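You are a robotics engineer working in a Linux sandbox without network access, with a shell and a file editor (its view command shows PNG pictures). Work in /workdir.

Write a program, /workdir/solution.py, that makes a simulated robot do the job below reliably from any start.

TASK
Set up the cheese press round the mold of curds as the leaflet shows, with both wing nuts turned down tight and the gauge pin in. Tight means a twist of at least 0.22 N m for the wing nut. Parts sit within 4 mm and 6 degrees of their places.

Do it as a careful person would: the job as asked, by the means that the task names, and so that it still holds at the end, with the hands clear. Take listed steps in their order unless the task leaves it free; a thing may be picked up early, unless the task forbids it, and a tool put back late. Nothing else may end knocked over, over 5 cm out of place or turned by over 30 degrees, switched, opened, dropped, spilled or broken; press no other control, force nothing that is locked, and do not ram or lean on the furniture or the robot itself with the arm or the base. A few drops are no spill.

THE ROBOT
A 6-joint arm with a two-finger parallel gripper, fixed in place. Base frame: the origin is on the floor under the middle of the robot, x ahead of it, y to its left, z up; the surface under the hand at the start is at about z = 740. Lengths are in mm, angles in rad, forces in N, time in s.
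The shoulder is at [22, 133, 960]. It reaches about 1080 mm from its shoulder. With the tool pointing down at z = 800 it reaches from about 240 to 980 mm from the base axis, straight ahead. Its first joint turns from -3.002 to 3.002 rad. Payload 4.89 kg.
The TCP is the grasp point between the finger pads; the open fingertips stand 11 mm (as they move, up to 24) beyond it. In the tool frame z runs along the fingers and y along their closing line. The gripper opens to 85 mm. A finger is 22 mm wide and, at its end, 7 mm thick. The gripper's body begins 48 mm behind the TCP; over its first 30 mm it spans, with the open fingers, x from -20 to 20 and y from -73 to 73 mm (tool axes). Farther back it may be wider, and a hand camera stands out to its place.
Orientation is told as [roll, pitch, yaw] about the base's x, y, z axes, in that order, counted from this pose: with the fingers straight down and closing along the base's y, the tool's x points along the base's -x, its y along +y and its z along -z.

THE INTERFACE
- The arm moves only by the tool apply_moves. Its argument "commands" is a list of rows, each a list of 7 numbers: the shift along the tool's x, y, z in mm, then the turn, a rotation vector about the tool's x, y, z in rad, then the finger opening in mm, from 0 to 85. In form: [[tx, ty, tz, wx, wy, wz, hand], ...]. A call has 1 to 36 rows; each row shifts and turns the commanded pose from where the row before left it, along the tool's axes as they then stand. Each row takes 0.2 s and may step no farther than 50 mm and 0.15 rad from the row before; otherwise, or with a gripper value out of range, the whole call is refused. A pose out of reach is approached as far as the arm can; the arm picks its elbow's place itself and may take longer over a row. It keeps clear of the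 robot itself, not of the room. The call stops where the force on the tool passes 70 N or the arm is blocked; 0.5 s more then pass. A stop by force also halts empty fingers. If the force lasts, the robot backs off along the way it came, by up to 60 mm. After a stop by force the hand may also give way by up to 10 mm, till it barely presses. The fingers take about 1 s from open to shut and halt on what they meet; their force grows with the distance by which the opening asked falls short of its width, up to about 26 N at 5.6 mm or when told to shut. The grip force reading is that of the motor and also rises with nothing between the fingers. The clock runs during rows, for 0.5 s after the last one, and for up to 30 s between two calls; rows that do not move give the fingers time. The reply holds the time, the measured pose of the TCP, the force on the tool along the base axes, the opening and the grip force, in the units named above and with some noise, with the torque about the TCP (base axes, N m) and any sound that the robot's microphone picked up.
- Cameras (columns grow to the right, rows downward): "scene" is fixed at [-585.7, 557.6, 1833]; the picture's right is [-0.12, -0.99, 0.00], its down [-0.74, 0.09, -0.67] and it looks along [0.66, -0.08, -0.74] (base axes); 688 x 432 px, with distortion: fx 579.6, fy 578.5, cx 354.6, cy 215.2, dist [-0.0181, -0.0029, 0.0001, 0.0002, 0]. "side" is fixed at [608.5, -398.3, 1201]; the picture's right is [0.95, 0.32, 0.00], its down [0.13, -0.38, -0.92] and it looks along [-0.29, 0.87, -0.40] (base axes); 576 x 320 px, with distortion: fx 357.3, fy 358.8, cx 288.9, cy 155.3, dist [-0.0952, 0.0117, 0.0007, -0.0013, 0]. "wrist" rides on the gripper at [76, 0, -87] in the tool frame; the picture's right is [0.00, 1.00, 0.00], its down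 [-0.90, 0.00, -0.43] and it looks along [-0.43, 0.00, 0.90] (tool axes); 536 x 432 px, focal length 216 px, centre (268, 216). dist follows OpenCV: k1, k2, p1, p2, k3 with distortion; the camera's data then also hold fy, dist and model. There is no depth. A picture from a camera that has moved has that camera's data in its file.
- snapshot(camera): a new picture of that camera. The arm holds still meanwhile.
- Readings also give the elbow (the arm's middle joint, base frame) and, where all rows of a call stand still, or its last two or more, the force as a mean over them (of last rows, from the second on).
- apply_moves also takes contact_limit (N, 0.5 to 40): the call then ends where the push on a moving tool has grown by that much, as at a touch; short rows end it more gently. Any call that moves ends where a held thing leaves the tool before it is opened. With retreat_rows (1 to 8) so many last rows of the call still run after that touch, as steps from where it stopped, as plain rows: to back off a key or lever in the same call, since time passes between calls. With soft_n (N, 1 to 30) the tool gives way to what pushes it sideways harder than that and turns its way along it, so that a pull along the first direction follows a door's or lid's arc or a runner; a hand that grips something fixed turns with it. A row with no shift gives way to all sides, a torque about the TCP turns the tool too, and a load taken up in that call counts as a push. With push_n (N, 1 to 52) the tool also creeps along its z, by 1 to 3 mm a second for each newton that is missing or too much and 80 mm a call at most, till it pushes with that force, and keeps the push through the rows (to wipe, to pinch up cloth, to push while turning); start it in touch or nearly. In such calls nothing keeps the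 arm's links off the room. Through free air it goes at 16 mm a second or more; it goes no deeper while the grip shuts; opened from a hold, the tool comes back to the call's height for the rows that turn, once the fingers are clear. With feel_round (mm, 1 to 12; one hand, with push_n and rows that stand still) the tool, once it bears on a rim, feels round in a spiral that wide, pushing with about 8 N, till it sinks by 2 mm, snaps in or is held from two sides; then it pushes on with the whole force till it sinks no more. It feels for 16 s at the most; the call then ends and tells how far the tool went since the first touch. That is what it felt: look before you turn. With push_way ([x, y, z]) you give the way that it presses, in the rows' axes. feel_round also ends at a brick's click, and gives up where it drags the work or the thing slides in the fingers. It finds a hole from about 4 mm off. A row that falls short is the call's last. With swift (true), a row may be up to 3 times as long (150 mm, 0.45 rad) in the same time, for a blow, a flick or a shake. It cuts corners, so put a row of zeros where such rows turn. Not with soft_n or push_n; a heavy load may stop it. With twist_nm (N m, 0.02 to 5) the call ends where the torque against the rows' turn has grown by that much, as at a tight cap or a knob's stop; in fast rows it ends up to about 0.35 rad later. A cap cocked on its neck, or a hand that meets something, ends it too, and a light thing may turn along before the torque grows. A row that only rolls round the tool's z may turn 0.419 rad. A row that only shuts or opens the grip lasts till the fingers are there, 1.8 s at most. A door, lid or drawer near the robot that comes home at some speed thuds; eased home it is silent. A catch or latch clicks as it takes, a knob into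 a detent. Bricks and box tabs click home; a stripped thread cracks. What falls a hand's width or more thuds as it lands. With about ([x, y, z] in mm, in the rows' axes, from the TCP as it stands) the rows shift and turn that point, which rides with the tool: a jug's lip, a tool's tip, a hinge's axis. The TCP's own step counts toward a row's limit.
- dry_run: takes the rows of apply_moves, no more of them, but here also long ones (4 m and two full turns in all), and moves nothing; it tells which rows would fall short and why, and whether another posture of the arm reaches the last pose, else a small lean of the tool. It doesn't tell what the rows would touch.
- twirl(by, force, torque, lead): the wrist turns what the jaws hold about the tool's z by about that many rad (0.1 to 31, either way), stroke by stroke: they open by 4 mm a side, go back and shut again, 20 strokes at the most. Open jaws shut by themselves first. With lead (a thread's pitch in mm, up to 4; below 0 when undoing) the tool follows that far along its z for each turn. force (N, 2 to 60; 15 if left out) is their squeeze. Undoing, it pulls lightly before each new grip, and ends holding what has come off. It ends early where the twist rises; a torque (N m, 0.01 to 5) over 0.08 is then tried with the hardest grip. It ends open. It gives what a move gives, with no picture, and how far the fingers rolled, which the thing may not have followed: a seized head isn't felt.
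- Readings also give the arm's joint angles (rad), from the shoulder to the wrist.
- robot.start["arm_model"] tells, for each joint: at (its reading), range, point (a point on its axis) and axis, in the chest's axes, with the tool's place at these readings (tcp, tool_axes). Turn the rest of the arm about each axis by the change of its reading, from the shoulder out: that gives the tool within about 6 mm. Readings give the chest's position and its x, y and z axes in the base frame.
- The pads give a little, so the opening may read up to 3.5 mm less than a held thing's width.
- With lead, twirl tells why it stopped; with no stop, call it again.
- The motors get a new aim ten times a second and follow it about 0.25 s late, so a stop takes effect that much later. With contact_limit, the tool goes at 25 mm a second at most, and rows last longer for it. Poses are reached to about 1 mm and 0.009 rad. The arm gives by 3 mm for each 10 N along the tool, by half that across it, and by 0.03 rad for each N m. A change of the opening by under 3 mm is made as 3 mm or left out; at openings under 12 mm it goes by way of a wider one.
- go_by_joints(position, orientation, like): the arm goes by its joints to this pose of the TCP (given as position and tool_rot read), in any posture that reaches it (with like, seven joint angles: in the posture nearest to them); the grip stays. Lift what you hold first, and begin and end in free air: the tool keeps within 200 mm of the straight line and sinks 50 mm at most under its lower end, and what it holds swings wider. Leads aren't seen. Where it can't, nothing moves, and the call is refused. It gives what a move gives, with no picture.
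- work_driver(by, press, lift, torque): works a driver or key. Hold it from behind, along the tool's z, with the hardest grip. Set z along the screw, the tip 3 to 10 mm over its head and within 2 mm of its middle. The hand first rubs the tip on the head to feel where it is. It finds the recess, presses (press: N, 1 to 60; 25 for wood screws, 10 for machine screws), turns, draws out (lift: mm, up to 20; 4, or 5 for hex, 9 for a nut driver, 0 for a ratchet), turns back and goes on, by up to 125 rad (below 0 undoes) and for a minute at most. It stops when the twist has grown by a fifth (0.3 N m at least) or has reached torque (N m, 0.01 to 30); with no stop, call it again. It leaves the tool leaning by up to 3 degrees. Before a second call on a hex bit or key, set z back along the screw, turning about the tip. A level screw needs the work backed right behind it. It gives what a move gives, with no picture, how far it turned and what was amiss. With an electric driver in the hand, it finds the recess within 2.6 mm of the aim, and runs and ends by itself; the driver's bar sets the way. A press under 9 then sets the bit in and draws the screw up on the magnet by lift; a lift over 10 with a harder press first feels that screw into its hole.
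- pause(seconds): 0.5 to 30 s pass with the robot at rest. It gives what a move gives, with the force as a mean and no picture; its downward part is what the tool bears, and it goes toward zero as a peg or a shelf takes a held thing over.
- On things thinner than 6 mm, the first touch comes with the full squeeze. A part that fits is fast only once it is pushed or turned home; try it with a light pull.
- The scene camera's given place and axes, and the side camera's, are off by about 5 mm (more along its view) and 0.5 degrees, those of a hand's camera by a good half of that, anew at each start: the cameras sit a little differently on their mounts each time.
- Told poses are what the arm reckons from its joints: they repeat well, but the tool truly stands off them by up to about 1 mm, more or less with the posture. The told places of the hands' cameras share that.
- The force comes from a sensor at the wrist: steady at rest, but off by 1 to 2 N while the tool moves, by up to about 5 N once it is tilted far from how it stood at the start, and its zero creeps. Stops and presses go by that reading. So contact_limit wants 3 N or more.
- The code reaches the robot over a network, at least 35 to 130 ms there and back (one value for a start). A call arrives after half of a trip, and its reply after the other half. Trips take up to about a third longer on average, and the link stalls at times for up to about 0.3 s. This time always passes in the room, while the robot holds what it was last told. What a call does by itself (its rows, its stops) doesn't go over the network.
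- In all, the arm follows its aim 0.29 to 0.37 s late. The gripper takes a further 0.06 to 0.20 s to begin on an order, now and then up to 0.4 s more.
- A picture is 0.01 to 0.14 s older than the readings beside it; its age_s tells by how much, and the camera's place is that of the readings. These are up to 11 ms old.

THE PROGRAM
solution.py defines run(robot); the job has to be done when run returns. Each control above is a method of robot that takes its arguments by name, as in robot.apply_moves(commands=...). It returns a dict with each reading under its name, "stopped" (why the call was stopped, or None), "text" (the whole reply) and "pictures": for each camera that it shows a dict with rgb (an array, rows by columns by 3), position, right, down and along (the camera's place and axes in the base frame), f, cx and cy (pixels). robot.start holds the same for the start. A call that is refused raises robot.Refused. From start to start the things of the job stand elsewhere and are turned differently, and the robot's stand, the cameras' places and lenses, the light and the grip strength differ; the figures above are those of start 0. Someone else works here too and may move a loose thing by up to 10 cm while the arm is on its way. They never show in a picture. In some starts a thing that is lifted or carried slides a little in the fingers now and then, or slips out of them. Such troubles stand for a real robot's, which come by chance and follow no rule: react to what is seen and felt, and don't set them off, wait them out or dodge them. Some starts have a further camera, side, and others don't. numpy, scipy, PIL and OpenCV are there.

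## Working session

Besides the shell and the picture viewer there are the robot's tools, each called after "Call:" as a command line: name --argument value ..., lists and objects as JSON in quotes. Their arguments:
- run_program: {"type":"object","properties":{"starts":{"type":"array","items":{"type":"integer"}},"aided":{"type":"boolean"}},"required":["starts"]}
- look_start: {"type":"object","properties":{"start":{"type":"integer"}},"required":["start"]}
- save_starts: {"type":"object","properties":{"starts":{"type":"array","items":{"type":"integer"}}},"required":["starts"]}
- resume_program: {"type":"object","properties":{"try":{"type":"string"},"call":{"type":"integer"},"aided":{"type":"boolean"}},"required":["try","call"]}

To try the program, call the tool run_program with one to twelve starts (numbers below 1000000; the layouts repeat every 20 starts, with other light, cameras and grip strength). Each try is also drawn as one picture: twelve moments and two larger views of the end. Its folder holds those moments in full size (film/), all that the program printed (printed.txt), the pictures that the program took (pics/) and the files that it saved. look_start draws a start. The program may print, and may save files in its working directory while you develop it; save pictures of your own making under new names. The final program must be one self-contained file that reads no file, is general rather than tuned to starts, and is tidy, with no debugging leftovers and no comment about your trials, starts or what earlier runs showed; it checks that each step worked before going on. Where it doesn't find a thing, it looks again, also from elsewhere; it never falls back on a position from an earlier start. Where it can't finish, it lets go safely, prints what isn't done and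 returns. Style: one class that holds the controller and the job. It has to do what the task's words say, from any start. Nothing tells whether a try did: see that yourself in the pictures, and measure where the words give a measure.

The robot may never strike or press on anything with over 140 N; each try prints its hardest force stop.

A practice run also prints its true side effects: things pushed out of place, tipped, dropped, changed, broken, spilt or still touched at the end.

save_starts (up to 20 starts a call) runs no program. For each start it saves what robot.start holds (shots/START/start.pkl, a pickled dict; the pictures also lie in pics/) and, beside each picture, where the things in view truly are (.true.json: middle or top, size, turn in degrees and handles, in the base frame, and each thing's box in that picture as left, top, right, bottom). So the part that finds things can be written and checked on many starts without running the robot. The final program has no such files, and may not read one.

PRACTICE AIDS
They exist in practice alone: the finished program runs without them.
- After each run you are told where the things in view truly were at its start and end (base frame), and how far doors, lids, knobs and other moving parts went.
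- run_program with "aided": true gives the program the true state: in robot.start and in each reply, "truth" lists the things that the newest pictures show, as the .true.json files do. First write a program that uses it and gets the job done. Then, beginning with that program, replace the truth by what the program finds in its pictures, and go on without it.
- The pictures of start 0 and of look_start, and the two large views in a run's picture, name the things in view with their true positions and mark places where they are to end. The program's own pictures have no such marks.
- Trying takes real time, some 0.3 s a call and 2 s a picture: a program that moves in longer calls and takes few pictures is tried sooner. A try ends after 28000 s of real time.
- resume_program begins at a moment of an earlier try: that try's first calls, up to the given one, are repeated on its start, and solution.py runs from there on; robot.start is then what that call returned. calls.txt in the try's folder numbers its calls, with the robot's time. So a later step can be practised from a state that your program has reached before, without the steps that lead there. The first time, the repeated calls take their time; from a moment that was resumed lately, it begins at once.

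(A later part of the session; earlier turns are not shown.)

```bash
cd /workdir && cat src/1_geometry.py src/2_parts.py
```

```text
"""Sets up a cheese press round a mold of curds, step by step as its leaflet shows.

Every part is known by its shape and found by fitting that shape to the edges in the hand
camera's pictures. Lengths are in mm, angles in rad, and poses are 4 x 4 matrices.
"""
from functools import lru_cache
from itertools import product
from types import SimpleNamespace

import cv2
import numpy as np
from scipy.spatial import cKDTree
from scipy.spatial.transform import Rotation

X, Y, Z = np.eye(3)
DOWN = np.diag([-1.0, 1.0, -1.0])       # the tool's axes at zero roll, pitch and yaw


# ---------------------------------------------------------------------------- geometry

def unit(vector):
    vector = np.asarray(vector, float)
    return vector / (np.linalg.norm(vector, axis=-1, keepdims=True) + 1e-12)


def turn(vector):
    """The rotation matrix of a rotation vector."""
    return cv2.Rodrigues(np.asarray(vector, float))[0]


def rotvec(matrix):
    return Rotation.from_matrix(matrix[:3, :3]).as_rotvec()


def pose(place=(0, 0, 0), axes=np.eye(3)):
    matrix = np.eye(4)
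    matrix[:3, :3], matrix[:3, 3] = axes, place
    return matrix


def inverse(frame):
    return pose(-frame[:3, :3].T @ frame[:3, 3], frame[:3, :3].T)


def carry(frame, points):
    """Points given in a frame, in that frame's parent."""
    return np.asarray(points, float) @ frame[:3, :3].T + frame[:3, 3]


def shifted(frame, by):
    return pose(frame[:3, 3] + by, frame[:3, :3])


def heading(vector):
    return np.arctan2(vector[1], vector[0])


def bearing(angle):
    """The level direction at this angle from x."""
    return np.array([np.cos(angle), np.sin(angle), 0.0])


def angle_between(a, b):
    return np.arccos(np.clip(unit(a) @ unit(b), -1, 1))


def swing(a, b):
    """The smallest rotation that takes direction a to direction b."""
    axis = np.cross(a, b)
    if np.linalg.norm(axis) < 1e-9:
        axis = np.cross(a, unit([0.6, 0.7, 0.1]))
    return turn(unit(axis) * angle_between(a, b))


def flat_distance(a, b):
    return np.hypot(a[0] - b[0], a[1] - b[1])


def tube(inner, outer, low, high, x=0.0):
    """An upright tube, or with inner = 0 a cylinder."""
    return SimpleNamespace(inner=inner, outer=outer, low=low, high=high, x=x, planes=None)


def prism(polygon, low, high, axes=np.eye(3)):
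    """A convex polygon (corners anticlockwise) drawn out along the third of the axes."""
    corners = np.array(polygon, float)
    sides = np.roll(corners, -1, axis=0) - corners
    normals = unit(np.c_[sides[:, 1], -sides[:, 0], np.zeros(len(sides))])
    reach = np.r_[(normals[:, :2] * corners).sum(1), high, -low]
    return SimpleNamespace(corners=corners, low=low, high=high, axes=axes, reach=reach,
                           planes=np.r_[normals, [Z, -Z]] @ axes.T)


def box(x, y, z, chamfer=0.0):
    (x0, x1), (y0, y1), c = sorted(x), sorted(y), chamfer
    corners = [(x0 + c, y0), (x1 - c, y0), (x1, y0 + c), (x1, y1 - c),
               (x1 - c, y1), (x0 + c, y1), (x0, y1 - c), (x0, y0 + c)]
    return prism(corners if c else corners[::2], *sorted(z))


def hidden(solids, points, eye, skin=0.25):
    """Which of the points the solids hide from the eye."""
    sight = eye - points + 1e-9
    covered = np.zeros(len(points), bool)
    for solid in solids:
        if solid.planes is None:
            ends = (np.array([[solid.low + skin], [solid.high - skin]]) - points[:, 2]) / sight[:, 2]
            enter, leave = np.clip(np.sort(ends, axis=0), 0, 1)
            start, step = points[:, :2] - (solid.x, 0), sight[:, :2]
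            nearest = np.clip(-(start * step).sum(1) / (step * step).sum(1), enter, leave)
            near, a, b = (np.hypot(*(start + t[:, None] * step).T) for t in (nearest, enter, leave))
            covered |= ((enter < leave) & (near < solid.outer - skin)
                        & (np.maximum(a, b) > solid.inner + skin))
        else:
            rate = sight @ solid.planes.T
            cut = (solid.reach - skin - points @ solid.planes.T) / rate
            covered |= np.where(rate < 0, cut, 0).max(1) < np.where(rate > 0, cut, 1).min(1)
    return covered


def distance_to(solids, points):
    """About how far each point lies outside the solids; below zero inside them."""
    nearest = np.full(len(points), np.inf)
    for solid in solids:
        if solid.planes is None:
            radius = np.hypot(points[:, 0] - solid.x, points[:, 1])
            gaps = np.c_[radius - solid.outer, solid.inner - radius if solid.inner else -radius - 99,
                         points[:, 2] - solid.high, solid.low - points[:, 2]]
        else:
            gaps = points @ solid.planes.T - solid.reach
        nearest = np.minimum(nearest, gaps.max(1))
    return nearest


def circle(radius, z, step, x=0.0):
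    """Points on a level circle, each followed by its tangent."""
    angles = np.linspace(0, 2 * np.pi, max(12, int(2 * np.pi * radius / step)), endpoint=False)
    c, s, zero = np.cos(angles), np.sin(angles), np.zeros(len(angles))
    return np.c_[x + radius * c, radius * s, z + zero, -s, c, zero]


def line(a, b, step):
    """Points on a straight edge, each followed by its tangent."""
    a, b = np.asarray(a, float), np.asarray(b, float)
    count = max(1, round(np.linalg.norm(b - a) / step))
    along = (np.arange(count)[:, None] + 0.5) / count
    return np.c_[a + along * (b - a), np.tile(unit(b - a), (count, 1))]


def rims(solid, step, levels=None):
    """The edges round a solid's two end faces, or round its cuts at other levels."""
    levels = (solid.low, solid.high) if levels is None else levels
    if solid.planes is None:
        return np.vstack([circle(r, z, step, solid.x)
                          for r in (solid.inner, solid.outer) if r for z in levels])
    return np.vstack([line(solid.axes @ (*a, z), solid.axes @ (*b, z), step) for z in levels
                      for a, b in zip(solid.corners, np.roll(solid.corners, -1, axis=0))])


def skin_points(solids, step):
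    """Points spread over the solids' sides and tops."""
    points = []
    for solid in solids:
        levels = np.linspace(solid.low, solid.high, 2 + int((solid.high - solid.low) / step))
        points.append(rims(solid, step, levels)[:, :3])
        if solid.planes is not None or not solid.inner:
            rim = rims(solid, 2 * step, [solid.high])[:, :3]
            middle = rim.mean(0)
            rings = np.linalg.norm(rim - middle, axis=1).min() // (2 * step) + 1
            points += [middle + (rim - middle) * k / rings for k in np.arange(rings)]
    return np.vstack(points)


def shape(solids, step, marks=(), edges=None):
    """A part: its solids, and the edges that show on it, with round marks (radius, z, x)."""
    edges = [rims(solid, step) for solid in solids] if edges is None else edges
    edges = np.vstack(edges + [circle(r, z, min(step, 2.0) if r < 10 else step, x) for r, z, x in marks])
    edges = edges[distance_to(solids, edges[:, :3]) > -0.2]
    skin = skin_points(solids, 5.0)
    return SimpleNamespace(solids=solids, edges=edges, step=step, skin=skin,
                           radius=np.linalg.norm(skin, axis=1).max())


# ---------------------------------------------------------------------------- the parts and the hand

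ROD_X, ROD_TOP, BOARD = 95.0, 176.0, 26.0     # the base's origin is the middle of its top face
MAT = 12.0                                    # the mat's thickness


def wing(side):
    corners = [(7.5, -7.7), (17, -4.5), (21, 3), (19.7, 9.8), (15.7, 10.3), (7.5, 1.0)]
    return prism(corners, -1.5, 1.5, np.c_[side * X, Z, -side * Y])


PARTS = {
    "base": shape([box((-130, 130), (-75, 75), (-BOARD, 0), 9), tube(66.3, 71.7, 0, 3)]
                  + [tube(0, 4, 0, ROD_TOP - 1, x) for x in (-ROD_X, ROD_X)], 5.0,
                  [(r, z, x) for x in (-ROD_X, ROD_X) for r, z in ((8, 2), (3, ROD_TOP))]),
    "dish": shape([tube(62, 65, -11, 11), tube(0, 63, -11, -8), tube(46, 49, -9, -5)], 4.0),
    "mold": shape([tube(42, 45, -32.5, 32.5), tube(0, 42, -32.5, 7)], 3.0),
    "follower": shape([tube(0, 40.8, -14.5, -6.5), tube(0, 12.5, -6.5, 14)], 2.5),
    "pusher": shape([tube(0, 27, -18, 18.5)], 2.5),
    "press bar": shape([box((-115, 115), (-17, 17), (-8, 8))], 4.0, [(4.6, 8, x) for x in (-ROD_X, ROD_X)]),
    "seat": shape([tube(4.8, 12.7, -3.2, 3.2)], 1.5),
    "spring": shape([tube(6.2, 8.5, -15, 15)], 1.5),
    "top bar": shape([box((-115, 115), (-14, 14), (-6, 6))], 4.0, [(4.6, 6, -ROD_X), (5.5, 6, 0), (4.6, 6, ROD_X)]),
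    "collar": shape([tube(4.8, 10.6, -3.3, 3.3)], 1.5),
    "nut": shape([tube(4, 8.3, -10.5, 1.5), wing(1), wing(-1)], 1.5),
    "pin": shape([tube(0, 4.2, -40, 28), tube(0, 9, 28, 38.5)], 2.0, [(7.3, 40, 0)]),
    "stand": shape([tube(5.5, 16.5, -7, 7)], 2.0),
    "rod": shape([tube(0, 4, -60, -1)], 1.5, [(3, 0, 0)]),
    "mat": shape([box((-420, 420), (-160, 160), (-MAT, 0), 12)], 12.0),
    "leaflet": shape([box((-250, 250), (0, 6), (0, 300))], 20.0),
}


def fingertip(opening):
    """How far the fingertips stand beyond the TCP at this opening."""
    return np.sqrt(57.1 ** 2 - (opening / 2 - 5) ** 2) - 32.2


@lru_cache(maxsize=None)
def hand(opening):
    """The solids of the hand in the tool frame, and points on those that may come near a top."""
    tip, half = fingertip(opening), opening / 2
    solids = [box((38, 99), (-14, 14), (-124, -82)), box((-54, -28), (-16, 16), (-117, -80)),
              tube(0, 40, -200, -97), box((-20, 20), (-43, 43), (-98, -48))]
    for side in (1, -1):
        solids += [box((-11, 11), (side * half, side * (half + 7)), (tip - 38, tip)),
                   box((-8, 8), (side * (half + 5), side * (half + 14)), (tip - 38, tip - 9)),
                   box((-19, 19), (side * half, side * (half + 33)), (-50, tip - 36)),
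                   box((-19, 19), (side * 10, side * max(66, half + 33)), (-92, -48))]
    return SimpleNamespace(solids=solids, skin=np.vstack([rims(solid, 3.0) for solid in solids])[:, :3])


def open_pads():
    """The open finger pads, with the edges of them that the hand camera sees."""
    solids, edges = [], []
    for side in (1, -1):
        near, far, back, tip = side * 42.65, side * 49.3, -26.2, 10.3
        solids.append(box((-11, 11), (near, far), (back, tip)))
        path = [(-11, near, -12), (-11, near, tip), (11, near, tip), (11, far, tip),
                (11, far, back), (11, near, back), (11, near, tip)]
        edges += [line(a, b, 1.3) for a, b in zip(path, path[1:])]
    return shape(solids, 1.3, edges=edges)


def pinch(centre, closing, approach, width, depth, direct=True):
    """A way to take a part: the fingertips go so deep past the middle of the two contacts.

    Only a direct pinch leaves the part free to be put in its place.
    """
    return SimpleNamespace(frame=pose(centre, np.c_[np.cross(closing, approach), closing, approach]),
                           width=width, depth=depth, direct=direct)


def across(z, width, depth):
    """The pinches across a round part."""
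    return [pinch(z * Z, way, -Z, width, depth) for way in ROUND]


def endways(z, width, approach):
    """The pinches of a part's two ends."""
    return [pinch(z * Z, side * Z, approach, width, 6, False) for side in (1, -1)]


PADS = open_pads()
ROUND = [bearing(angle) for angle in np.radians(np.arange(0, 360, 15))]
PINCHES = {
    "dish": [pinch(63.5 * side * way + 4 * Z, way, -Z, 4, 6) for way in ROUND for side in (1, -1)],
    "mold": [pinch(43.5 * side * way + 22 * Z, way, -Z, 4, 10) for way in ROUND for side in (1, -1)],
    "follower": across(5, 25, 8),
    "pusher": across(10, 54, 8),
    "press bar": [pinch(x * X, side * Y, -Z, 34, 6) for x in (0, 12, -12, 24, -24) for side in (1, -1)],
    "seat": across(0, 25.6, 6) + endways(0, 8, X),
    "spring": across(4, 17, 7) + endways(0, 32, X),
    "top bar": [pinch(x * X, side * Y, -Z, 28, 5) for x in (0, 12, -12, 24, -24) for side in (1, -1)],
    "collar": across(0, 21.6, 6) + endways(0, 8, X),
    "nut": [pinch(3.5 * Z, side * X, -Z, 42, 6) for side in (1, -1)] + endways(-2.5, 15, Y),
    "pin": across(33, 18, 6),
}
SMALL = ("seat", "spring", "collar", "nut")
REVERSIBLE = ("seat", "spring", "collar")


def make_thing(kind, frame):
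    return SimpleNamespace(kind=kind, part=PARTS[kind], pose=frame, placed=False, seen=0.0)


def resting(height, tilt=0, step=360, span=360, rolls=(0,)):
    """Poses of a part whose middle is so high over a top, with its axis tilted by so many degrees."""
    return [pose(height * Z, turn(yaw * Z) @ turn(np.radians(tilt) * X) @ turn(np.radians(roll) * Z))
            for yaw in np.radians(np.arange(0, span, step)) for roll in rolls]


RESTING = {     # how each part may lie about; the first pose is the upright one
    "mat": resting(0),
    "base": resting(BOARD),
    "dish": resting(11),
    "mold": resting(32.5),
    "follower": resting(14.5) + resting(12, 14, 45),
    "pusher": resting(19) + resting(15, 21, 45),
    "press bar": resting(8),
    "top bar": resting(6),
    "pin": resting(40),
    "seat": resting(4) + resting(12.5, 48, 30) + resting(13, 90, 22.5, 180),
    "collar": resting(4) + resting(11, 48, 30) + resting(11, 90, 22.5, 180),
    "spring": resting(16) + resting(8.5, 90, 15, 180) + resting(15, 55, 30),
    "nut": (resting(10.5, 0, 15, 180) + resting(8.5, 90, 15, rolls=(0, 18, -18)) + resting(9.5, 90, 30, rolls=(40, -40))
            + resting(10, 140, 20) + resting(10.5, 180, 15, 180)),
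}
TELLTALE = {"mat": 0, "base": 1, "dish": 11, "mold": 32.5, "follower": -6.5, "pusher": 18.5,
            "press bar": 8, "top bar": 6, "pin": 39}      # the level of the edges that give a part away
```

```bash
cd /workdir && cat src/3_vision.py src/4_arm.py
```

```text
# ---------------------------------------------------------------------------- vision

FREE = (30, 30, 30, 1, 1, 1)              # slacks for fitting: any pose nearby,
LEVEL = (30, 30, 0.05, 1e-3, 1e-3, 1)     # or one that keeps its height and lean


def find_edges(rgb):
    """Places, normals' angles and weights of a picture's sharp edges; soft shadows are left out."""
    fine, wide = cv2.GaussianBlur(rgb, (0, 0), 0.6), cv2.GaussianBlur(rgb, (0, 0), 2.5)
    gx, gy, wx, wy = (cv2.Scharr(im, -1, dx, 1 - dx, scale=1 / 32) for im in (fine, wide) for dx in (1, 0))
    xx, yy, xy = (gx * gx).mean(2), (gy * gy).mean(2), (gx * gy).mean(2)
    angle = 0.5 * np.arctan2(2 * xy, xx - yy)
    size = np.sqrt(0.5 * (xx + yy + np.hypot(xx - yy, 2 * xy)))
    c, s = np.cos(angle), np.sin(angle)
    slope = np.sqrt(((wx * c[..., None] + wy * s[..., None]) ** 2).mean(2))
    rows, cols = np.indices(size.shape, np.float32)
    ahead, behind = (cv2.remap(size, cols + k * c, rows + k * s, cv2.INTER_CUBIC) for k in (1, -1))
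    floor = np.percentile(size[:250], 25)
    strength = (size - slope - 0.5 * floor) / (wide.mean(2) + 25)
    keep = (size >= ahead) & (size > behind) & (strength > 0.005)
    offset = 0.5 * (ahead - behind)[keep] / (2 * size - ahead - behind)[keep]
    places = np.c_[cols[keep] + offset * c[keep], rows[keep] + offset * s[keep]]
    return places, angle[keep], np.clip(strength[keep] / 0.025, 0, 1)


def make_view(picture, camera, blockers=()):
    """A picture made ready for fitting; blockers are (solids, pose) of things in the way."""
    rgb = np.asarray(picture["rgb"], np.float32)
    places, angles, weights = find_edges(rgb)
    doubled = np.c_[np.cos(2 * angles), np.sin(2 * angles)]
    field = np.zeros((*rgb.shape[:2], 2), np.float32)
    cols, rows = np.clip(places.round().astype(int), 0, (rgb.shape[1] - 1, rgb.shape[0] - 1)).T
    field[rows, cols] = doubled * weights[:, None]
    return SimpleNamespace(
        rgb=cv2.GaussianBlur(rgb, (0, 0), 0.8), camera=camera, blockers=list(blockers), picture=picture,
        focal=np.array([picture["f"], picture.get("fy", picture["f"])]), dist=picture.get("dist"),
        centre=np.array([picture["cx"], picture["cy"]]) - 0.5, size=np.array(rgb.shape[1::-1]),
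        places=places, doubled=doubled, weights=weights, field=field, blurred={},
        tree=cKDTree(np.c_[places, 2.0 * doubled]))


def behind(view, blockers, keep=1):
    """The same view with other things in the way; keep is how many of the old ones stay."""
    return SimpleNamespace(**{**vars(view), "blockers": view.blockers[:keep] + blockers})


def told_camera(picture):
    return pose(picture["position"], np.c_[picture["right"], picture["down"], picture["along"]])


def project(view, points):
    """Pixels of points in the base frame; far outside the picture for those behind the camera."""
    local = (points - view.camera[:3, 3]) @ view.camera[:3, :3]
    flat = local[..., :2] / np.maximum(local[..., 2:], 1e-3)
    if view.dist is not None:
        r2 = np.minimum((flat * flat).sum(-1, keepdims=True), 1.5)
        flat = flat * (1 + view.dist[0] * r2 + view.dist[1] * r2 * r2)
    return flat * view.focal + view.centre


def in_picture(view, pixels, margin=3):
    return ((pixels > margin) & (pixels < view.size - 1 - margin)).all(-1)


def visible(view, points):
    """Which points lie in the picture with no known thing before them."""
    seen = in_picture(view, project(view, points))
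    for solids, frame in view.blockers:
        back = inverse(frame)
        seen[seen] = ~hidden(solids, carry(back, points[seen]), carry(back, view.camera[:3, 3]))
    return seen


def look_up(image, pixels):
    """The image's values at the nearest pixels."""
    cols = np.clip(pixels[..., 0] + 0.5, 0, image.shape[1] - 1).astype(np.intp)
    rows = np.clip(pixels[..., 1] + 0.5, 0, image.shape[0] - 1).astype(np.intp)
    return image[rows, cols]


def edge_field(view, blur):
    """Near edges, a vector of up to unit length at twice the angle of their normal."""
    if blur not in view.blurred:
        field = cv2.GaussianBlur(view.field, (0, 0), blur) * np.float32(2.6 * blur)
        view.blurred[blur] = field / np.maximum(1, np.linalg.norm(field, axis=2, keepdims=True))
    return view.blurred[blur]


def outline(part, frame, view):
    """The part's edges that this view should show: points, pixels and normals in the picture."""
    eye = carry(inverse(frame), view.camera[:3, 3])
    edges = [part.edges]
    for solid in part.solids:
        if solid.planes is None and solid.high - solid.low > 5:
            ratio = solid.outer / flat_distance(eye, (solid.x, 0))
            for side in (1, -1) if ratio < 0.9 else ():
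                angle = heading(eye - solid.x * X) + side * np.arccos(ratio)
                foot = solid.x * X + solid.outer * bearing(angle)
                edges.append(line(foot + solid.low * Z, foot + solid.high * Z, part.step))
    edges = np.vstack(edges)
    edges = edges[~hidden(part.solids, edges[:, :3], eye)]
    points = carry(frame, edges[:, :3])
    pixels = project(view, points)
    along = project(view, points + 0.1 * edges[:, 3:] @ frame[:3, :3].T) - pixels
    length = np.linalg.norm(along, axis=1) * np.linalg.norm(points - view.camera[:3, 3], axis=1)
    keep = visible(view, points) & (length > 0.03 * view.focal[0])
    return points[keep], pixels[keep], unit(along[keep, ::-1] * (-1, 1))


def double_angle(normals):
    return np.c_[normals[:, 0] ** 2 - normals[:, 1] ** 2, 2 * normals[:, 0] * normals[:, 1]]


def match(view, pixels, normals, reach):
    """For each point of an outline, how far off the nearest like edge is and how well it agrees."""
    doubled = double_angle(normals)
    _, index = view.tree.query(np.c_[pixels, 2.0 * doubled])
    offset = view.places[index] - pixels
    across = (offset * normals).sum(1)
    aside = np.maximum((offset * offset).sum(1) - across ** 2 - 0.6, 0)
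    parallel = np.clip((view.doubled[index] * doubled).sum(1), 0, 1) ** 2
    return across, view.weights[index] * parallel * np.exp(-0.5 * (across ** 2 + 0.5 * aside) / reach ** 2)


def agreement(part, frame, views, reach=0.8):
    """The share of the part's outline that the pictures show, from 0 to 1."""
    found = [match(view, *outline(part, frame, view)[1:], reach)[1] for view in views]
    found = np.concatenate(found)
    return found.sum() / (len(found) + 8)


def equations(view, frame, points, normals, reach):
    """Weighted rates of an outline's pixels by its part's shift and turn, and how far they are off."""
    pixels = project(view, points)
    across, weight = match(view, pixels, normals, reach)
    rate = 10 * np.stack([((project(view, points + 0.1 * step) - pixels) * normals).sum(1)
                          for step in np.eye(3)], axis=1)
    root = np.sqrt(weight)
    return np.c_[rate, np.cross(points - frame[:3, 3], rate)] * root[:, None], across * root


def nudged(frame, step):
    return pose(frame[:3, 3] + step[:3], turn(step[3:]) @ frame[:3, :3])


def fit(part, frame, views, slack=FREE, axes=np.eye(3), reaches=(2.5, 1.7, 1.2, 0.9, 0.7)):
    """Moves a pose until the part's outline lies on the edges.

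    slack tells how far the pose may well be off, along and about the given axes.
    """
    spread = np.kron(np.eye(2), axes)
    stiffness = spread @ np.diag(1 / np.square(slack)) @ spread.T
    first = frame
    for reach in reaches:
        outlines, seen_at = [(view, *outline(part, frame, view)) for view in views], frame
        for _ in range(2):
            normal = stiffness + np.diag([0.02, 0.02, 0.02, 4, 4, 4])
            pull = stiffness @ np.r_[first[:3, 3] - frame[:3, 3], rotvec(first @ inverse(frame))]
            for view, points, _, normals in outlines:
                rate, off = equations(view, frame, carry(frame @ inverse(seen_at), points), normals, reach)
                normal, pull = normal + rate.T @ rate, pull + rate.T @ off
            frame = nudged(frame, np.linalg.solve(normal, pull))
    return frame


def sweep(part, frame, views, shifts, blur, count=60):
    """A rough agreement of the part with the pictures, for each of many shifts of its pose."""
    total, weight = np.zeros(len(shifts)), 0.0
    for view in views:
        points, _, normals = outline(part, frame, view)
        if len(points) >= 8:
            pick = np.linspace(0, len(points) - 1, min(count, len(points))).astype(int)
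            field = look_up(edge_field(view, blur), project(view, points[pick] + shifts[:, None]))
            total += (field * double_angle(normals[pick])).sum(2).mean(1) * len(points)
            weight += len(points)
    return total / (weight + 8)


def grid(reach, step):
    """Level shifts within a circle."""
    x, y = np.mgrid[-(reach // step):reach // step + 1, -(reach // step):reach // step + 1] * step
    inside = np.hypot(x, y) <= reach
    return np.c_[x[inside], y[inside], np.zeros(inside.sum())]


def chart(middle, half, step=2.0):
    """The cells of a level map: its middle's pose and its half lengths along that pose's x and y."""
    y, x = np.mgrid[-half[1]:half[1] + 1:step, -half[0]:half[0] + 1:step]
    return SimpleNamespace(cells=carry(middle, np.dstack([x, y, 0 * x])), axes=middle[:3, :3], step=step)


def edge_map(views, area, z):
    """The views' edges laid on a map at height z: their mean doubled direction, and their strength."""
    cells = (area.cells * (1, 1, 0) + z * Z).reshape(-1, 3)
    total, strength, count = np.zeros(len(cells), complex), np.zeros(len(cells)), np.full(len(cells), 0.1)
    for view in views:
        seen = np.flatnonzero(visible(view, cells))
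        pixels = project(view, cells[seen])
        field = look_up(edge_field(view, 1.2), pixels) @ (1, 1j)
        normals = np.c_[np.cos(np.angle(field) / 2), np.sin(np.angle(field) / 2)]
        dx, dy = (((project(view, cells[seen] + way) - pixels) * normals).sum(1) for way in area.axes.T[:2])
        weight = (250 / np.linalg.norm(cells[seen] - view.camera[:3, 3], axis=1)) ** 2
        total[seen] += weight * abs(field) * np.exp(2j * np.arctan2(dy, dx))
        strength[seen] += weight * abs(field)
        count[seen] += weight
    return tuple((value / count).reshape(area.cells.shape[:2]) for value in (total, strength))


def peaks(score, apart, count):
    """Rows and columns of the highest peaks that lie so many cells apart."""
    tops = np.argwhere(score >= cv2.dilate(score, np.ones((2 * apart + 1,) * 2)))
    return sorted(map(tuple, tops), key=lambda top: -score[top])[:count]


def likely_poses(kind, views, area, floor, count=3):
    """Upright poses on a floor at which a large part's telltale edges seem to show."""
    z = floor + RESTING[kind][0][2, 3]
    field = edge_map(views, area, z + TELLTALE[kind])[0]
    field = cv2.GaussianBlur(np.dstack([field.real, field.imag]).astype(np.float32), (0, 0), 1.0)
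    edges = PARTS[kind].edges[abs(PARTS[kind].edges[:, 2] - TELLTALE[kind]) < 2.5]
    half = int(PARTS[kind].radius / area.step) + 2
    round_part = PARTS[kind].solids[0].planes is None
    yaws, scores = [0.0] if round_part else np.arange(0, np.pi, min(0.05, 6 / PARTS[kind].radius)), []
    for yaw in yaws:
        cols, rows = (edges[:, :3] @ turn(yaw * Z).T / area.step + half + 0.5).astype(int).T[:2]
        kernel = np.zeros((2 * half + 1, 2 * half + 1, 2), np.float32)
        np.add.at(kernel, (rows, cols), -double_angle(edges[:, 3:] @ turn(yaw * Z).T) / len(edges))
        scores.append(sum(cv2.filter2D(field[..., i], -1, kernel[..., i], borderType=cv2.BORDER_CONSTANT)
                          for i in (0, 1)))
    best = np.argmax(scores, axis=0)
    return [pose((*area.cells[top][:2], z), turn(yaws[best[top]] * Z) @ area.axes)
            for top in peaks(np.max(scores, axis=0), 8, count)]


def likely_places(views, area, z):
    """Small spots at which edges of all directions crowd together, as they do on a small part."""
    field, strength = edge_map(views, area, z)
    real, imag, strength = (cv2.GaussianBlur(value, (0, 0), 6 / area.step)
                            for value in (field.real, field.imag, strength))
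    crowd = strength - np.hypot(real, imag)
    crowd -= cv2.GaussianBlur(crowd, (0, 0), 22 / area.step)
    return [(area.cells[top] * (1, 1, 0), crowd[top]) for top in peaks(crowd, 5, 40) if crowd[top] > 0.05]


def evidence(part, frame, views):
    """By how much, in mm a view, the outline that shows outweighs that which is missing."""
    found = np.concatenate([match(view, *outline(part, frame, view)[1:], 0.8)[1] for view in views])
    return (found - 0.3).sum() * part.step / len(views)


def best_pose(part, guesses, views, shifts):
    """The pose that suits the views best, starting from guesses that may be off by the shifts."""
    rough = []
    for guess in guesses:
        scores = sweep(part, guess, views, shifts, 1.3, 50)
        rough.append((scores.max(), shifted(guess, shifts[scores.argmax()])))
    rough.sort(key=lambda item: -item[0])
    fits = [fit(part, frame, views, (10, 10, 3, 0.3, 0.3, 1)) for _, frame in rough[:1 + min(3, len(rough) // 8)]]
    return max(fits, key=lambda frame: evidence(part, frame, views))


def calibrate(views, thing):
    """How the hand camera truly sits against its told pose.

    Fits that error to the open finger pads and to a level thing of known height, whose place
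    is fitted along with it.
    """
    error = np.eye(4)
    for reach in np.repeat((4, 3, 2, 1.4, 1, 0.7), 3):
        normal, pull = np.diag([0.02, 0.02, 0.02, 100, 100, 100, 0.02, 0.02, 1e6, 1e9, 1e9, 100]), np.zeros(12)
        for view in views:
            for seen_in, part, frame, weight, loose in ((view, thing.part, thing.pose, 1, 1),
                                                        (behind(view, [], 0), PADS, view.tool, 4, 0)):
                points, _, normals = outline(part, frame, seen_in)
                rate, off = equations(view, frame, points, normals, reach)
                axes, lever = view.camera[:3, :3], frame[:3, 3] - view.camera[:3, 3]
                row = np.c_[-rate[:, :3] @ axes, -(rate[:, 3:] + np.cross(lever, rate[:, :3])) @ axes, loose * rate]
                normal, pull = normal + weight * row.T @ row, pull + weight * row.T @ off
        step = np.linalg.solve(normal, pull)
        change = nudged(np.eye(4), step[:6])
        error, thing.pose = error @ change, nudged(thing.pose, step[6:])
        for view in views:
            view.camera = view.camera @ change
    return error

# ---------------------------------------------------------------------------- the arm

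SMALLEST = np.r_[1, 1, 1, np.radians([0.5, 0.5, 0.5])]      # the arm's smallest shifts and turns
STANDOFF = 40.0     # from this far the hand has a last look at what it is about to take
HOVER = 26.0        # and from this high above it at the place where that is to go
NEARBY = sorted(grid(3.2, 1.0), key=np.linalg.norm)


def arm_pose(arm, joints):
    """The tool's pose at these joint angles, with a point on each joint's axis and the axes."""
    frame, points, axes = arm.chest, [], []
    for point, axis, change in zip(arm.points, arm.axes, joints - arm.at):
        points.append(carry(frame, point))
        axes.append(frame[:3, :3] @ axis)
        rotation = turn(axis * change)
        frame = frame @ pose(point - rotation @ point, rotation)
    return frame @ arm.tool, np.array(points), np.array(axes)


def arm_joints(arm, tool, near):
    """Joint angles close to the given ones that bring the tool to a pose, or None."""
    joints = np.array(near, float)
    for _ in range(30):
        reached, points, axes = arm_pose(arm, joints)
        rotation = cv2.Rodrigues(tool[:3, :3] @ reached[:3, :3].T)[0].ravel()
        miss = np.r_[(tool[:3, 3] - reached[:3, 3]) / 400, rotation]
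        if abs(miss).max() < 1e-3:
            return joints
        rates = np.c_[np.cross(axes, reached[:3, 3] - points) / 400, axes].T
        step = np.linalg.solve(rates.T @ rates + 1e-4 * np.eye(6), rates.T @ miss)
        joints += step / max(1, abs(step).max() / 0.4)
    return None


def arm_balls(arm, joints):
    """Middles and radii of balls that cover the forearm and the wrist."""
    _, points, axes = arm_pose(arm, joints)
    links = [(points[2], points[3] - 120 * axes[2], 42), (points[3] + 160 * axes[3], points[4], 46),
             (points[4], points[5] - 100 * axes[5], 46), (points[5] - 140 * axes[5], points[5], 46)]
    along = np.linspace(0, 1, 9)[:, None]
    return (np.vstack([a + along * (b - a) for a, b, _ in links]),
            np.repeat([radius for _, _, radius in links], len(along)))


def tool_axes(yaw, pitch=0.0, roll=0.0):
    return turn(yaw * Z) @ turn(pitch * Y) @ turn(roll * X) @ DOWN


def poses_between(start, goal, step=40.0, long_way=False):
    """Poses along a straight move, in steps that one row may take."""
    lean = rotvec(swing(start[:3, 2], goal[:3, 2]))
    twist = rotvec((turn(lean) @ start[:3, :3]).T @ goal[:3, :3])[2]
    twist -= 2 * np.pi * np.sign(twist) * long_way
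    shift = goal[:3, 3] - start[:3, 3]
    count = int(np.ceil(max(np.linalg.norm(shift) / step, np.hypot(np.linalg.norm(lean), twist) / 0.14, 1)))
    return [pose(start[:3, 3] + t * shift, turn(t * lean) @ start[:3, :3] @ turn(t * twist * Z))
            for t in np.arange(1, count + 1) / count]


class Setback(Exception):
    """A step went wrong."""
```

```bash
cd /workdir && cat src/5_control.py src/6_search.py
```

```text
# ---------------------------------------------------------------------------- the controller and the job

class CheesePress:
    """Drives the robot through the leaflet's steps."""

    def __init__(self, robot):
        self.robot, self.reading = robot, robot.start
        model = robot.start["arm_model"]
        self.turning = [i for i, axis in enumerate(model["axis"]) if any(axis)]
        at, limits, points, axes = (np.array(model[key], float)[self.turning]
                                    for key in ("at", "range", "point", "axis"))
        self.arm = SimpleNamespace(
            at=at, limits=limits, points=points, axes=unit(axes),
            chest=pose(robot.start["chest position"], np.transpose(robot.start["chest axes"])),
            tool=pose(model["tcp"], Rotation.from_matrix(np.transpose(model["tool_axes"])).as_matrix()))
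        self.opening = 85.0             # as last asked for
        self.table = 740.0              # the height of the table's top
        self.base = self.mat = None
        self.things = []                # all that is known to stand about
        self.held = self.grip = None    # the thing in the fingers, and its pose in the tool frame
        self.width = 0.0                # the opening that was read on taking it
        self.mount = inverse(self.tool()) @ told_camera(robot.start["pictures"]["wrist"])
        self.mount_error = np.eye(4)

    # ------------------------------------------------------------------------ moving

    def tool(self):
        roll, pitch, yaw = self.reading["tool_rot"]
        return pose(self.reading["position"], tool_axes(yaw, pitch, roll))

    def joints(self):
        return np.array(self.reading["joint angles"], float)[self.turning]

    def force(self):
        return np.array(self.reading.get("mean force", self.reading["ft_force"]))

    def send(self, poses, rest=0, **options):
        """Runs through poses, then stands still for some rows; tells why the call stopped, if it did."""
        rows, last = [], self.tool()
        for target in poses:
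            step = inverse(last) @ target
            rows.append([*step[:3, 3].tolist(), *rotvec(step).tolist(), float(self.opening)])
            last = target
        rows += [[0.0] * 6 + [float(self.opening)]] * rest
        for first in range(0, len(rows), 36):
            self.reading = self.robot.apply_moves(commands=rows[first:first + 36], **options)
            if self.reading["stopped"]:
                return self.reading["stopped"]
        return None

    def glide(self, goal, step=40.0, rest=1, **options):
        """A straight move."""
        return self.send(poses_between(self.tool(), goal, step), rest, **options)

    def shift(self, by, step=40.0, **options):
        return self.glide(shifted(self.tool(), by), step, **options)

    def align(self, goal):
        """A short straight move that ends as near its goal as the arm's smallest steps allow."""
        if self.glide(goal):
            raise Setback(self.reading["stopped"])
        miss = np.r_[goal[:3, 3] - self.tool()[:3, 3], rotvec(goal @ inverse(self.tool()))]
        steps = np.round(0.9 * miss / SMALLEST)
        if steps.any():
            self.glide(nudged(self.tool(), steps * SMALLEST))

    def feel(self, by, step=1.0, limit=4.0):
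        """A slow move that ends at a touch; tells whether it did."""
        return bool(self.shift(by, step, rest=0, contact_limit=limit))

    def set_fingers(self, opening):
        self.opening = float(np.clip(opening, 0, 85))
        self.send([], rest=3)

    # ------------------------------------------------------------------------ keeping clear

    def obstacles(self, *ignore):
        """Points on all the things that the arm has to keep off."""
        return np.vstack([[(0, 0, -1e4)]] + [
            carry(thing.pose, thing.part.skin) for thing in self.others(self.held, *ignore)])

    def others(self, *ignore):
        return [thing for thing in self.things if not any(thing is other for other in ignore)]

    def floor(self, points):
        """The height of the mat or the table under each point."""
        local = carry(inverse(self.mat.pose), points) * (1, 1, 0) - MAT / 2 * Z
        return self.table + MAT * (distance_to(self.mat.part.solids, local) < 1.0)

    def headroom(self, tool, opening):
        """How far the hand is above the mat and the table."""
        points = carry(tool, hand(round(opening)).skin)
        return (points[:, 2] - self.floor(points)).min()

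    def clearance(self, tool, opening, points, grip=None):
        """The narrowest gap between the points and the hand, with its load if a grip is given."""
        near = carry(inverse(tool), points[np.linalg.norm(points - tool[:3, 3], axis=1) < 210])
        gaps = distance_to(hand(round(opening)).solids, near)
        if grip is not None:
            gaps = np.minimum(gaps, distance_to(self.held.part.solids, carry(inverse(grip), near)))
        return gaps.min(initial=60.0)

    def arm_is_free(self, joints, points, margin=12.0):
        """Whether joint angles are within their limits and keep the arm's links off everything."""
        if not self.within_limits(joints):
            return False
        middles, radii = arm_balls(self.arm, joints)
        lowest = (middles[:, 2] - radii).min() - margin
        high = points[points[:, 2] > lowest]
        return lowest > self.table + MAT and not (len(high) and (cKDTree(high).query(middles)[0] < radii + margin).any())

    def within_limits(self, joints, margin=0.02):
        return joints is not None and bool(
            ((joints > self.arm.limits[:, 0] + margin) & (joints < self.arm.limits[:, 1] - margin)).all()
            and abs(np.sin(joints[4])) > 0.25)

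    def posture(self, tool):
        """The joint angles for a pose, elbow up as at the start, or None where it is out of reach."""
        joints = self.arm.at.copy()
        start = arm_pose(self.arm, joints)[0]
        joints[0] += heading(tool[:3, 3]) - heading(start[:3, 3])
        start = arm_pose(self.arm, joints)[0]
        level = pose(tool[:3, 3], swing(start[:3, 2], tool[:3, 2]) @ start[:3, :3])
        for stage in poses_between(start, level, 300)[2::3] + [level]:
            joints = arm_joints(self.arm, stage, joints)
            if joints is None:
                return None
        joints[5] = (joints[5] + rotvec(inverse(level) @ tool)[2] + np.pi) % (2 * np.pi) - np.pi
        return joints if self.within_limits(joints, 0.1) else None

    def way_to(self, goal, margin=16.0):
        """Poses of a free way to a goal: straight if that will do, else up, across and down."""
        start, points = self.tool(), self.obstacles()
        openings = {round(self.reading["grip_width"])} | (set() if self.held else {round(self.opening)})

        def gap(tool):
            return min(self.clearance(tool, opening, points, self.grip) for opening in openings)

        def free(way):
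            joints = self.joints()
            for before, tool in zip([start] + way, way):
                joints = arm_joints(self.arm, tool, joints)
                upright = min(flat_distance(tool[:3, 3], end[:3, 3]) for end in (start, goal)) < 1
                if (not self.arm_is_free(joints, points, 6.0) or gap(tool) < (least if upright else margin)
                        or gap(shifted(tool, (before - tool)[:3, 3] / 2)) < least):
                    return False
            return True

        least = min(5.0, gap(start) - 1.5, gap(goal) - 1.5)
        for height, long_way in product((100, 130, 190, 260, 310, 370), (False, True)):
            over = [shifted(end, max(0, self.table + height - end[2, 3]) * Z) for end in (start, goal)]
            way = poses_between(*over, long_way=long_way)
            if over[0][2, 3] > start[2, 3]:
                way = poses_between(start, over[0]) + [over[0]] + way
            if over[1][2, 3] > goal[2, 3]:
                way = way + [over[1]] + poses_between(over[1], goal)
            if free(way):
                return way
        return None

    def travel(self, goal):
        """Goes through free air to a pose and comes to rest there."""
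        way = self.way_to(goal)
        if way is None:
            raise Setback("no free way for the arm")
        if self.send(way, rest=1):
            raise Setback(self.reading["stopped"])

    # ------------------------------------------------------------------------ looking

    def snap(self):
        return self.robot.snapshot(camera="wrist")["pictures"]["wrist"]

    def view(self, picture=None):
        """A calibrated view of the hand camera, with the tool's pose at that moment."""
        picture = self.snap() if picture is None else picture
        told = told_camera(picture)
        tool = told @ inverse(self.mount)
        view = make_view(picture, told @ self.mount_error,
                         [(hand(round(self.reading["grip_width"])).solids[3:], tool)])
        view.tool = tool
        return view

    def among(self, views, place, *ignore):
        """The views with the known things around a place in the way."""
        near = [(thing.part.solids, thing.pose) for thing in self.others(*ignore)
                if flat_distance(thing.pose[:3, 3], place) < thing.part.radius + 110]
        return [behind(view, near) for view in views]

    def look_at(self, place, spots=((70, 0), (-5, 65), (-5, -65))):
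        """Close views of a place; each spot is where it is to lie along the tool's x and y."""
        self.opening, views, points = 85.0, [], self.obstacles()
        for spot in spots:
            for lift, swerve in product((105, 145, 190, 250), (0, 0.7, -0.7, 1.5, -1.5, 2.3, -2.3)):
                axes = tool_axes(heading(self.base.pose[:3, 1]) + swerve)
                tool = pose(place + lift * Z - axes @ (*spot, 0), axes)
                if (self.clearance(tool, 85, points) > 18 and self.arm_is_free(self.posture(tool), points)
                        and self.way_to(tool)):
                    self.travel(tool)
                    views.append(self.view())
                    break
        if len(views) < min(2, len(spots)):
            raise Setback("no free place to look from")
        return views

    def refit(self, thing, views, slack=FREE, axes=np.eye(3)):
        """Fits a thing's pose to the views; tells how well they agree with it."""
        views = self.among(views, thing.pose[:3, 3], thing)
        thing.pose = fit(thing.part, thing.pose, views, slack, axes)
        return agreement(thing.part, thing.pose, views)

    # ------------------------------------------------------------------------ finding things

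    def best_views(self, views, place, count=4):
        """The nearest of the views that show a place, with the known things in the way."""
        probes = place + grid(10, 10)
        views = [view for view in self.among(views, place) if visible(view, probes).mean() > 0.5]
        return sorted(views, key=lambda view: np.linalg.norm(view.camera[:3, 3] - place))[:count]

    def identify(self, kind, views, guess, reach):
        """A thing of this kind as it best suits the views, near a level guess of where it stands."""
        place, part = guess[:3, 3] * (1, 1, 0), PARTS[kind]
        floors = np.unique(self.floor(place + grid(part.radius + 4, part.radius / 2)))
        guesses = [pose(place, guess[:3, :3]) @ rest for rest in RESTING[kind]]
        frame = best_pose(part, guesses, views, np.vstack([grid(reach, 2.0) + z * Z for z in floors]))
        heights = floors + RESTING[kind][0][2, 3]
        level = heights[abs(heights - frame[2, 3]).argmin()]
        up = frame[:3, 2] * (np.sign(frame[2, 2]) if kind in REVERSIBLE else 1)
        if angle_between(up, Z) < 0.1 and abs(level - frame[2, 3]) < 3 and kind != "pin":
            frame = fit(part, pose((*frame[:2, 3], level), turn(heading(frame[:3, 0]) * Z)), views, LEVEL)
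        thing = make_thing(kind, frame)
        thing.seen, thing.evidence = agreement(part, frame, views), evidence(part, frame, views)
        return thing
```

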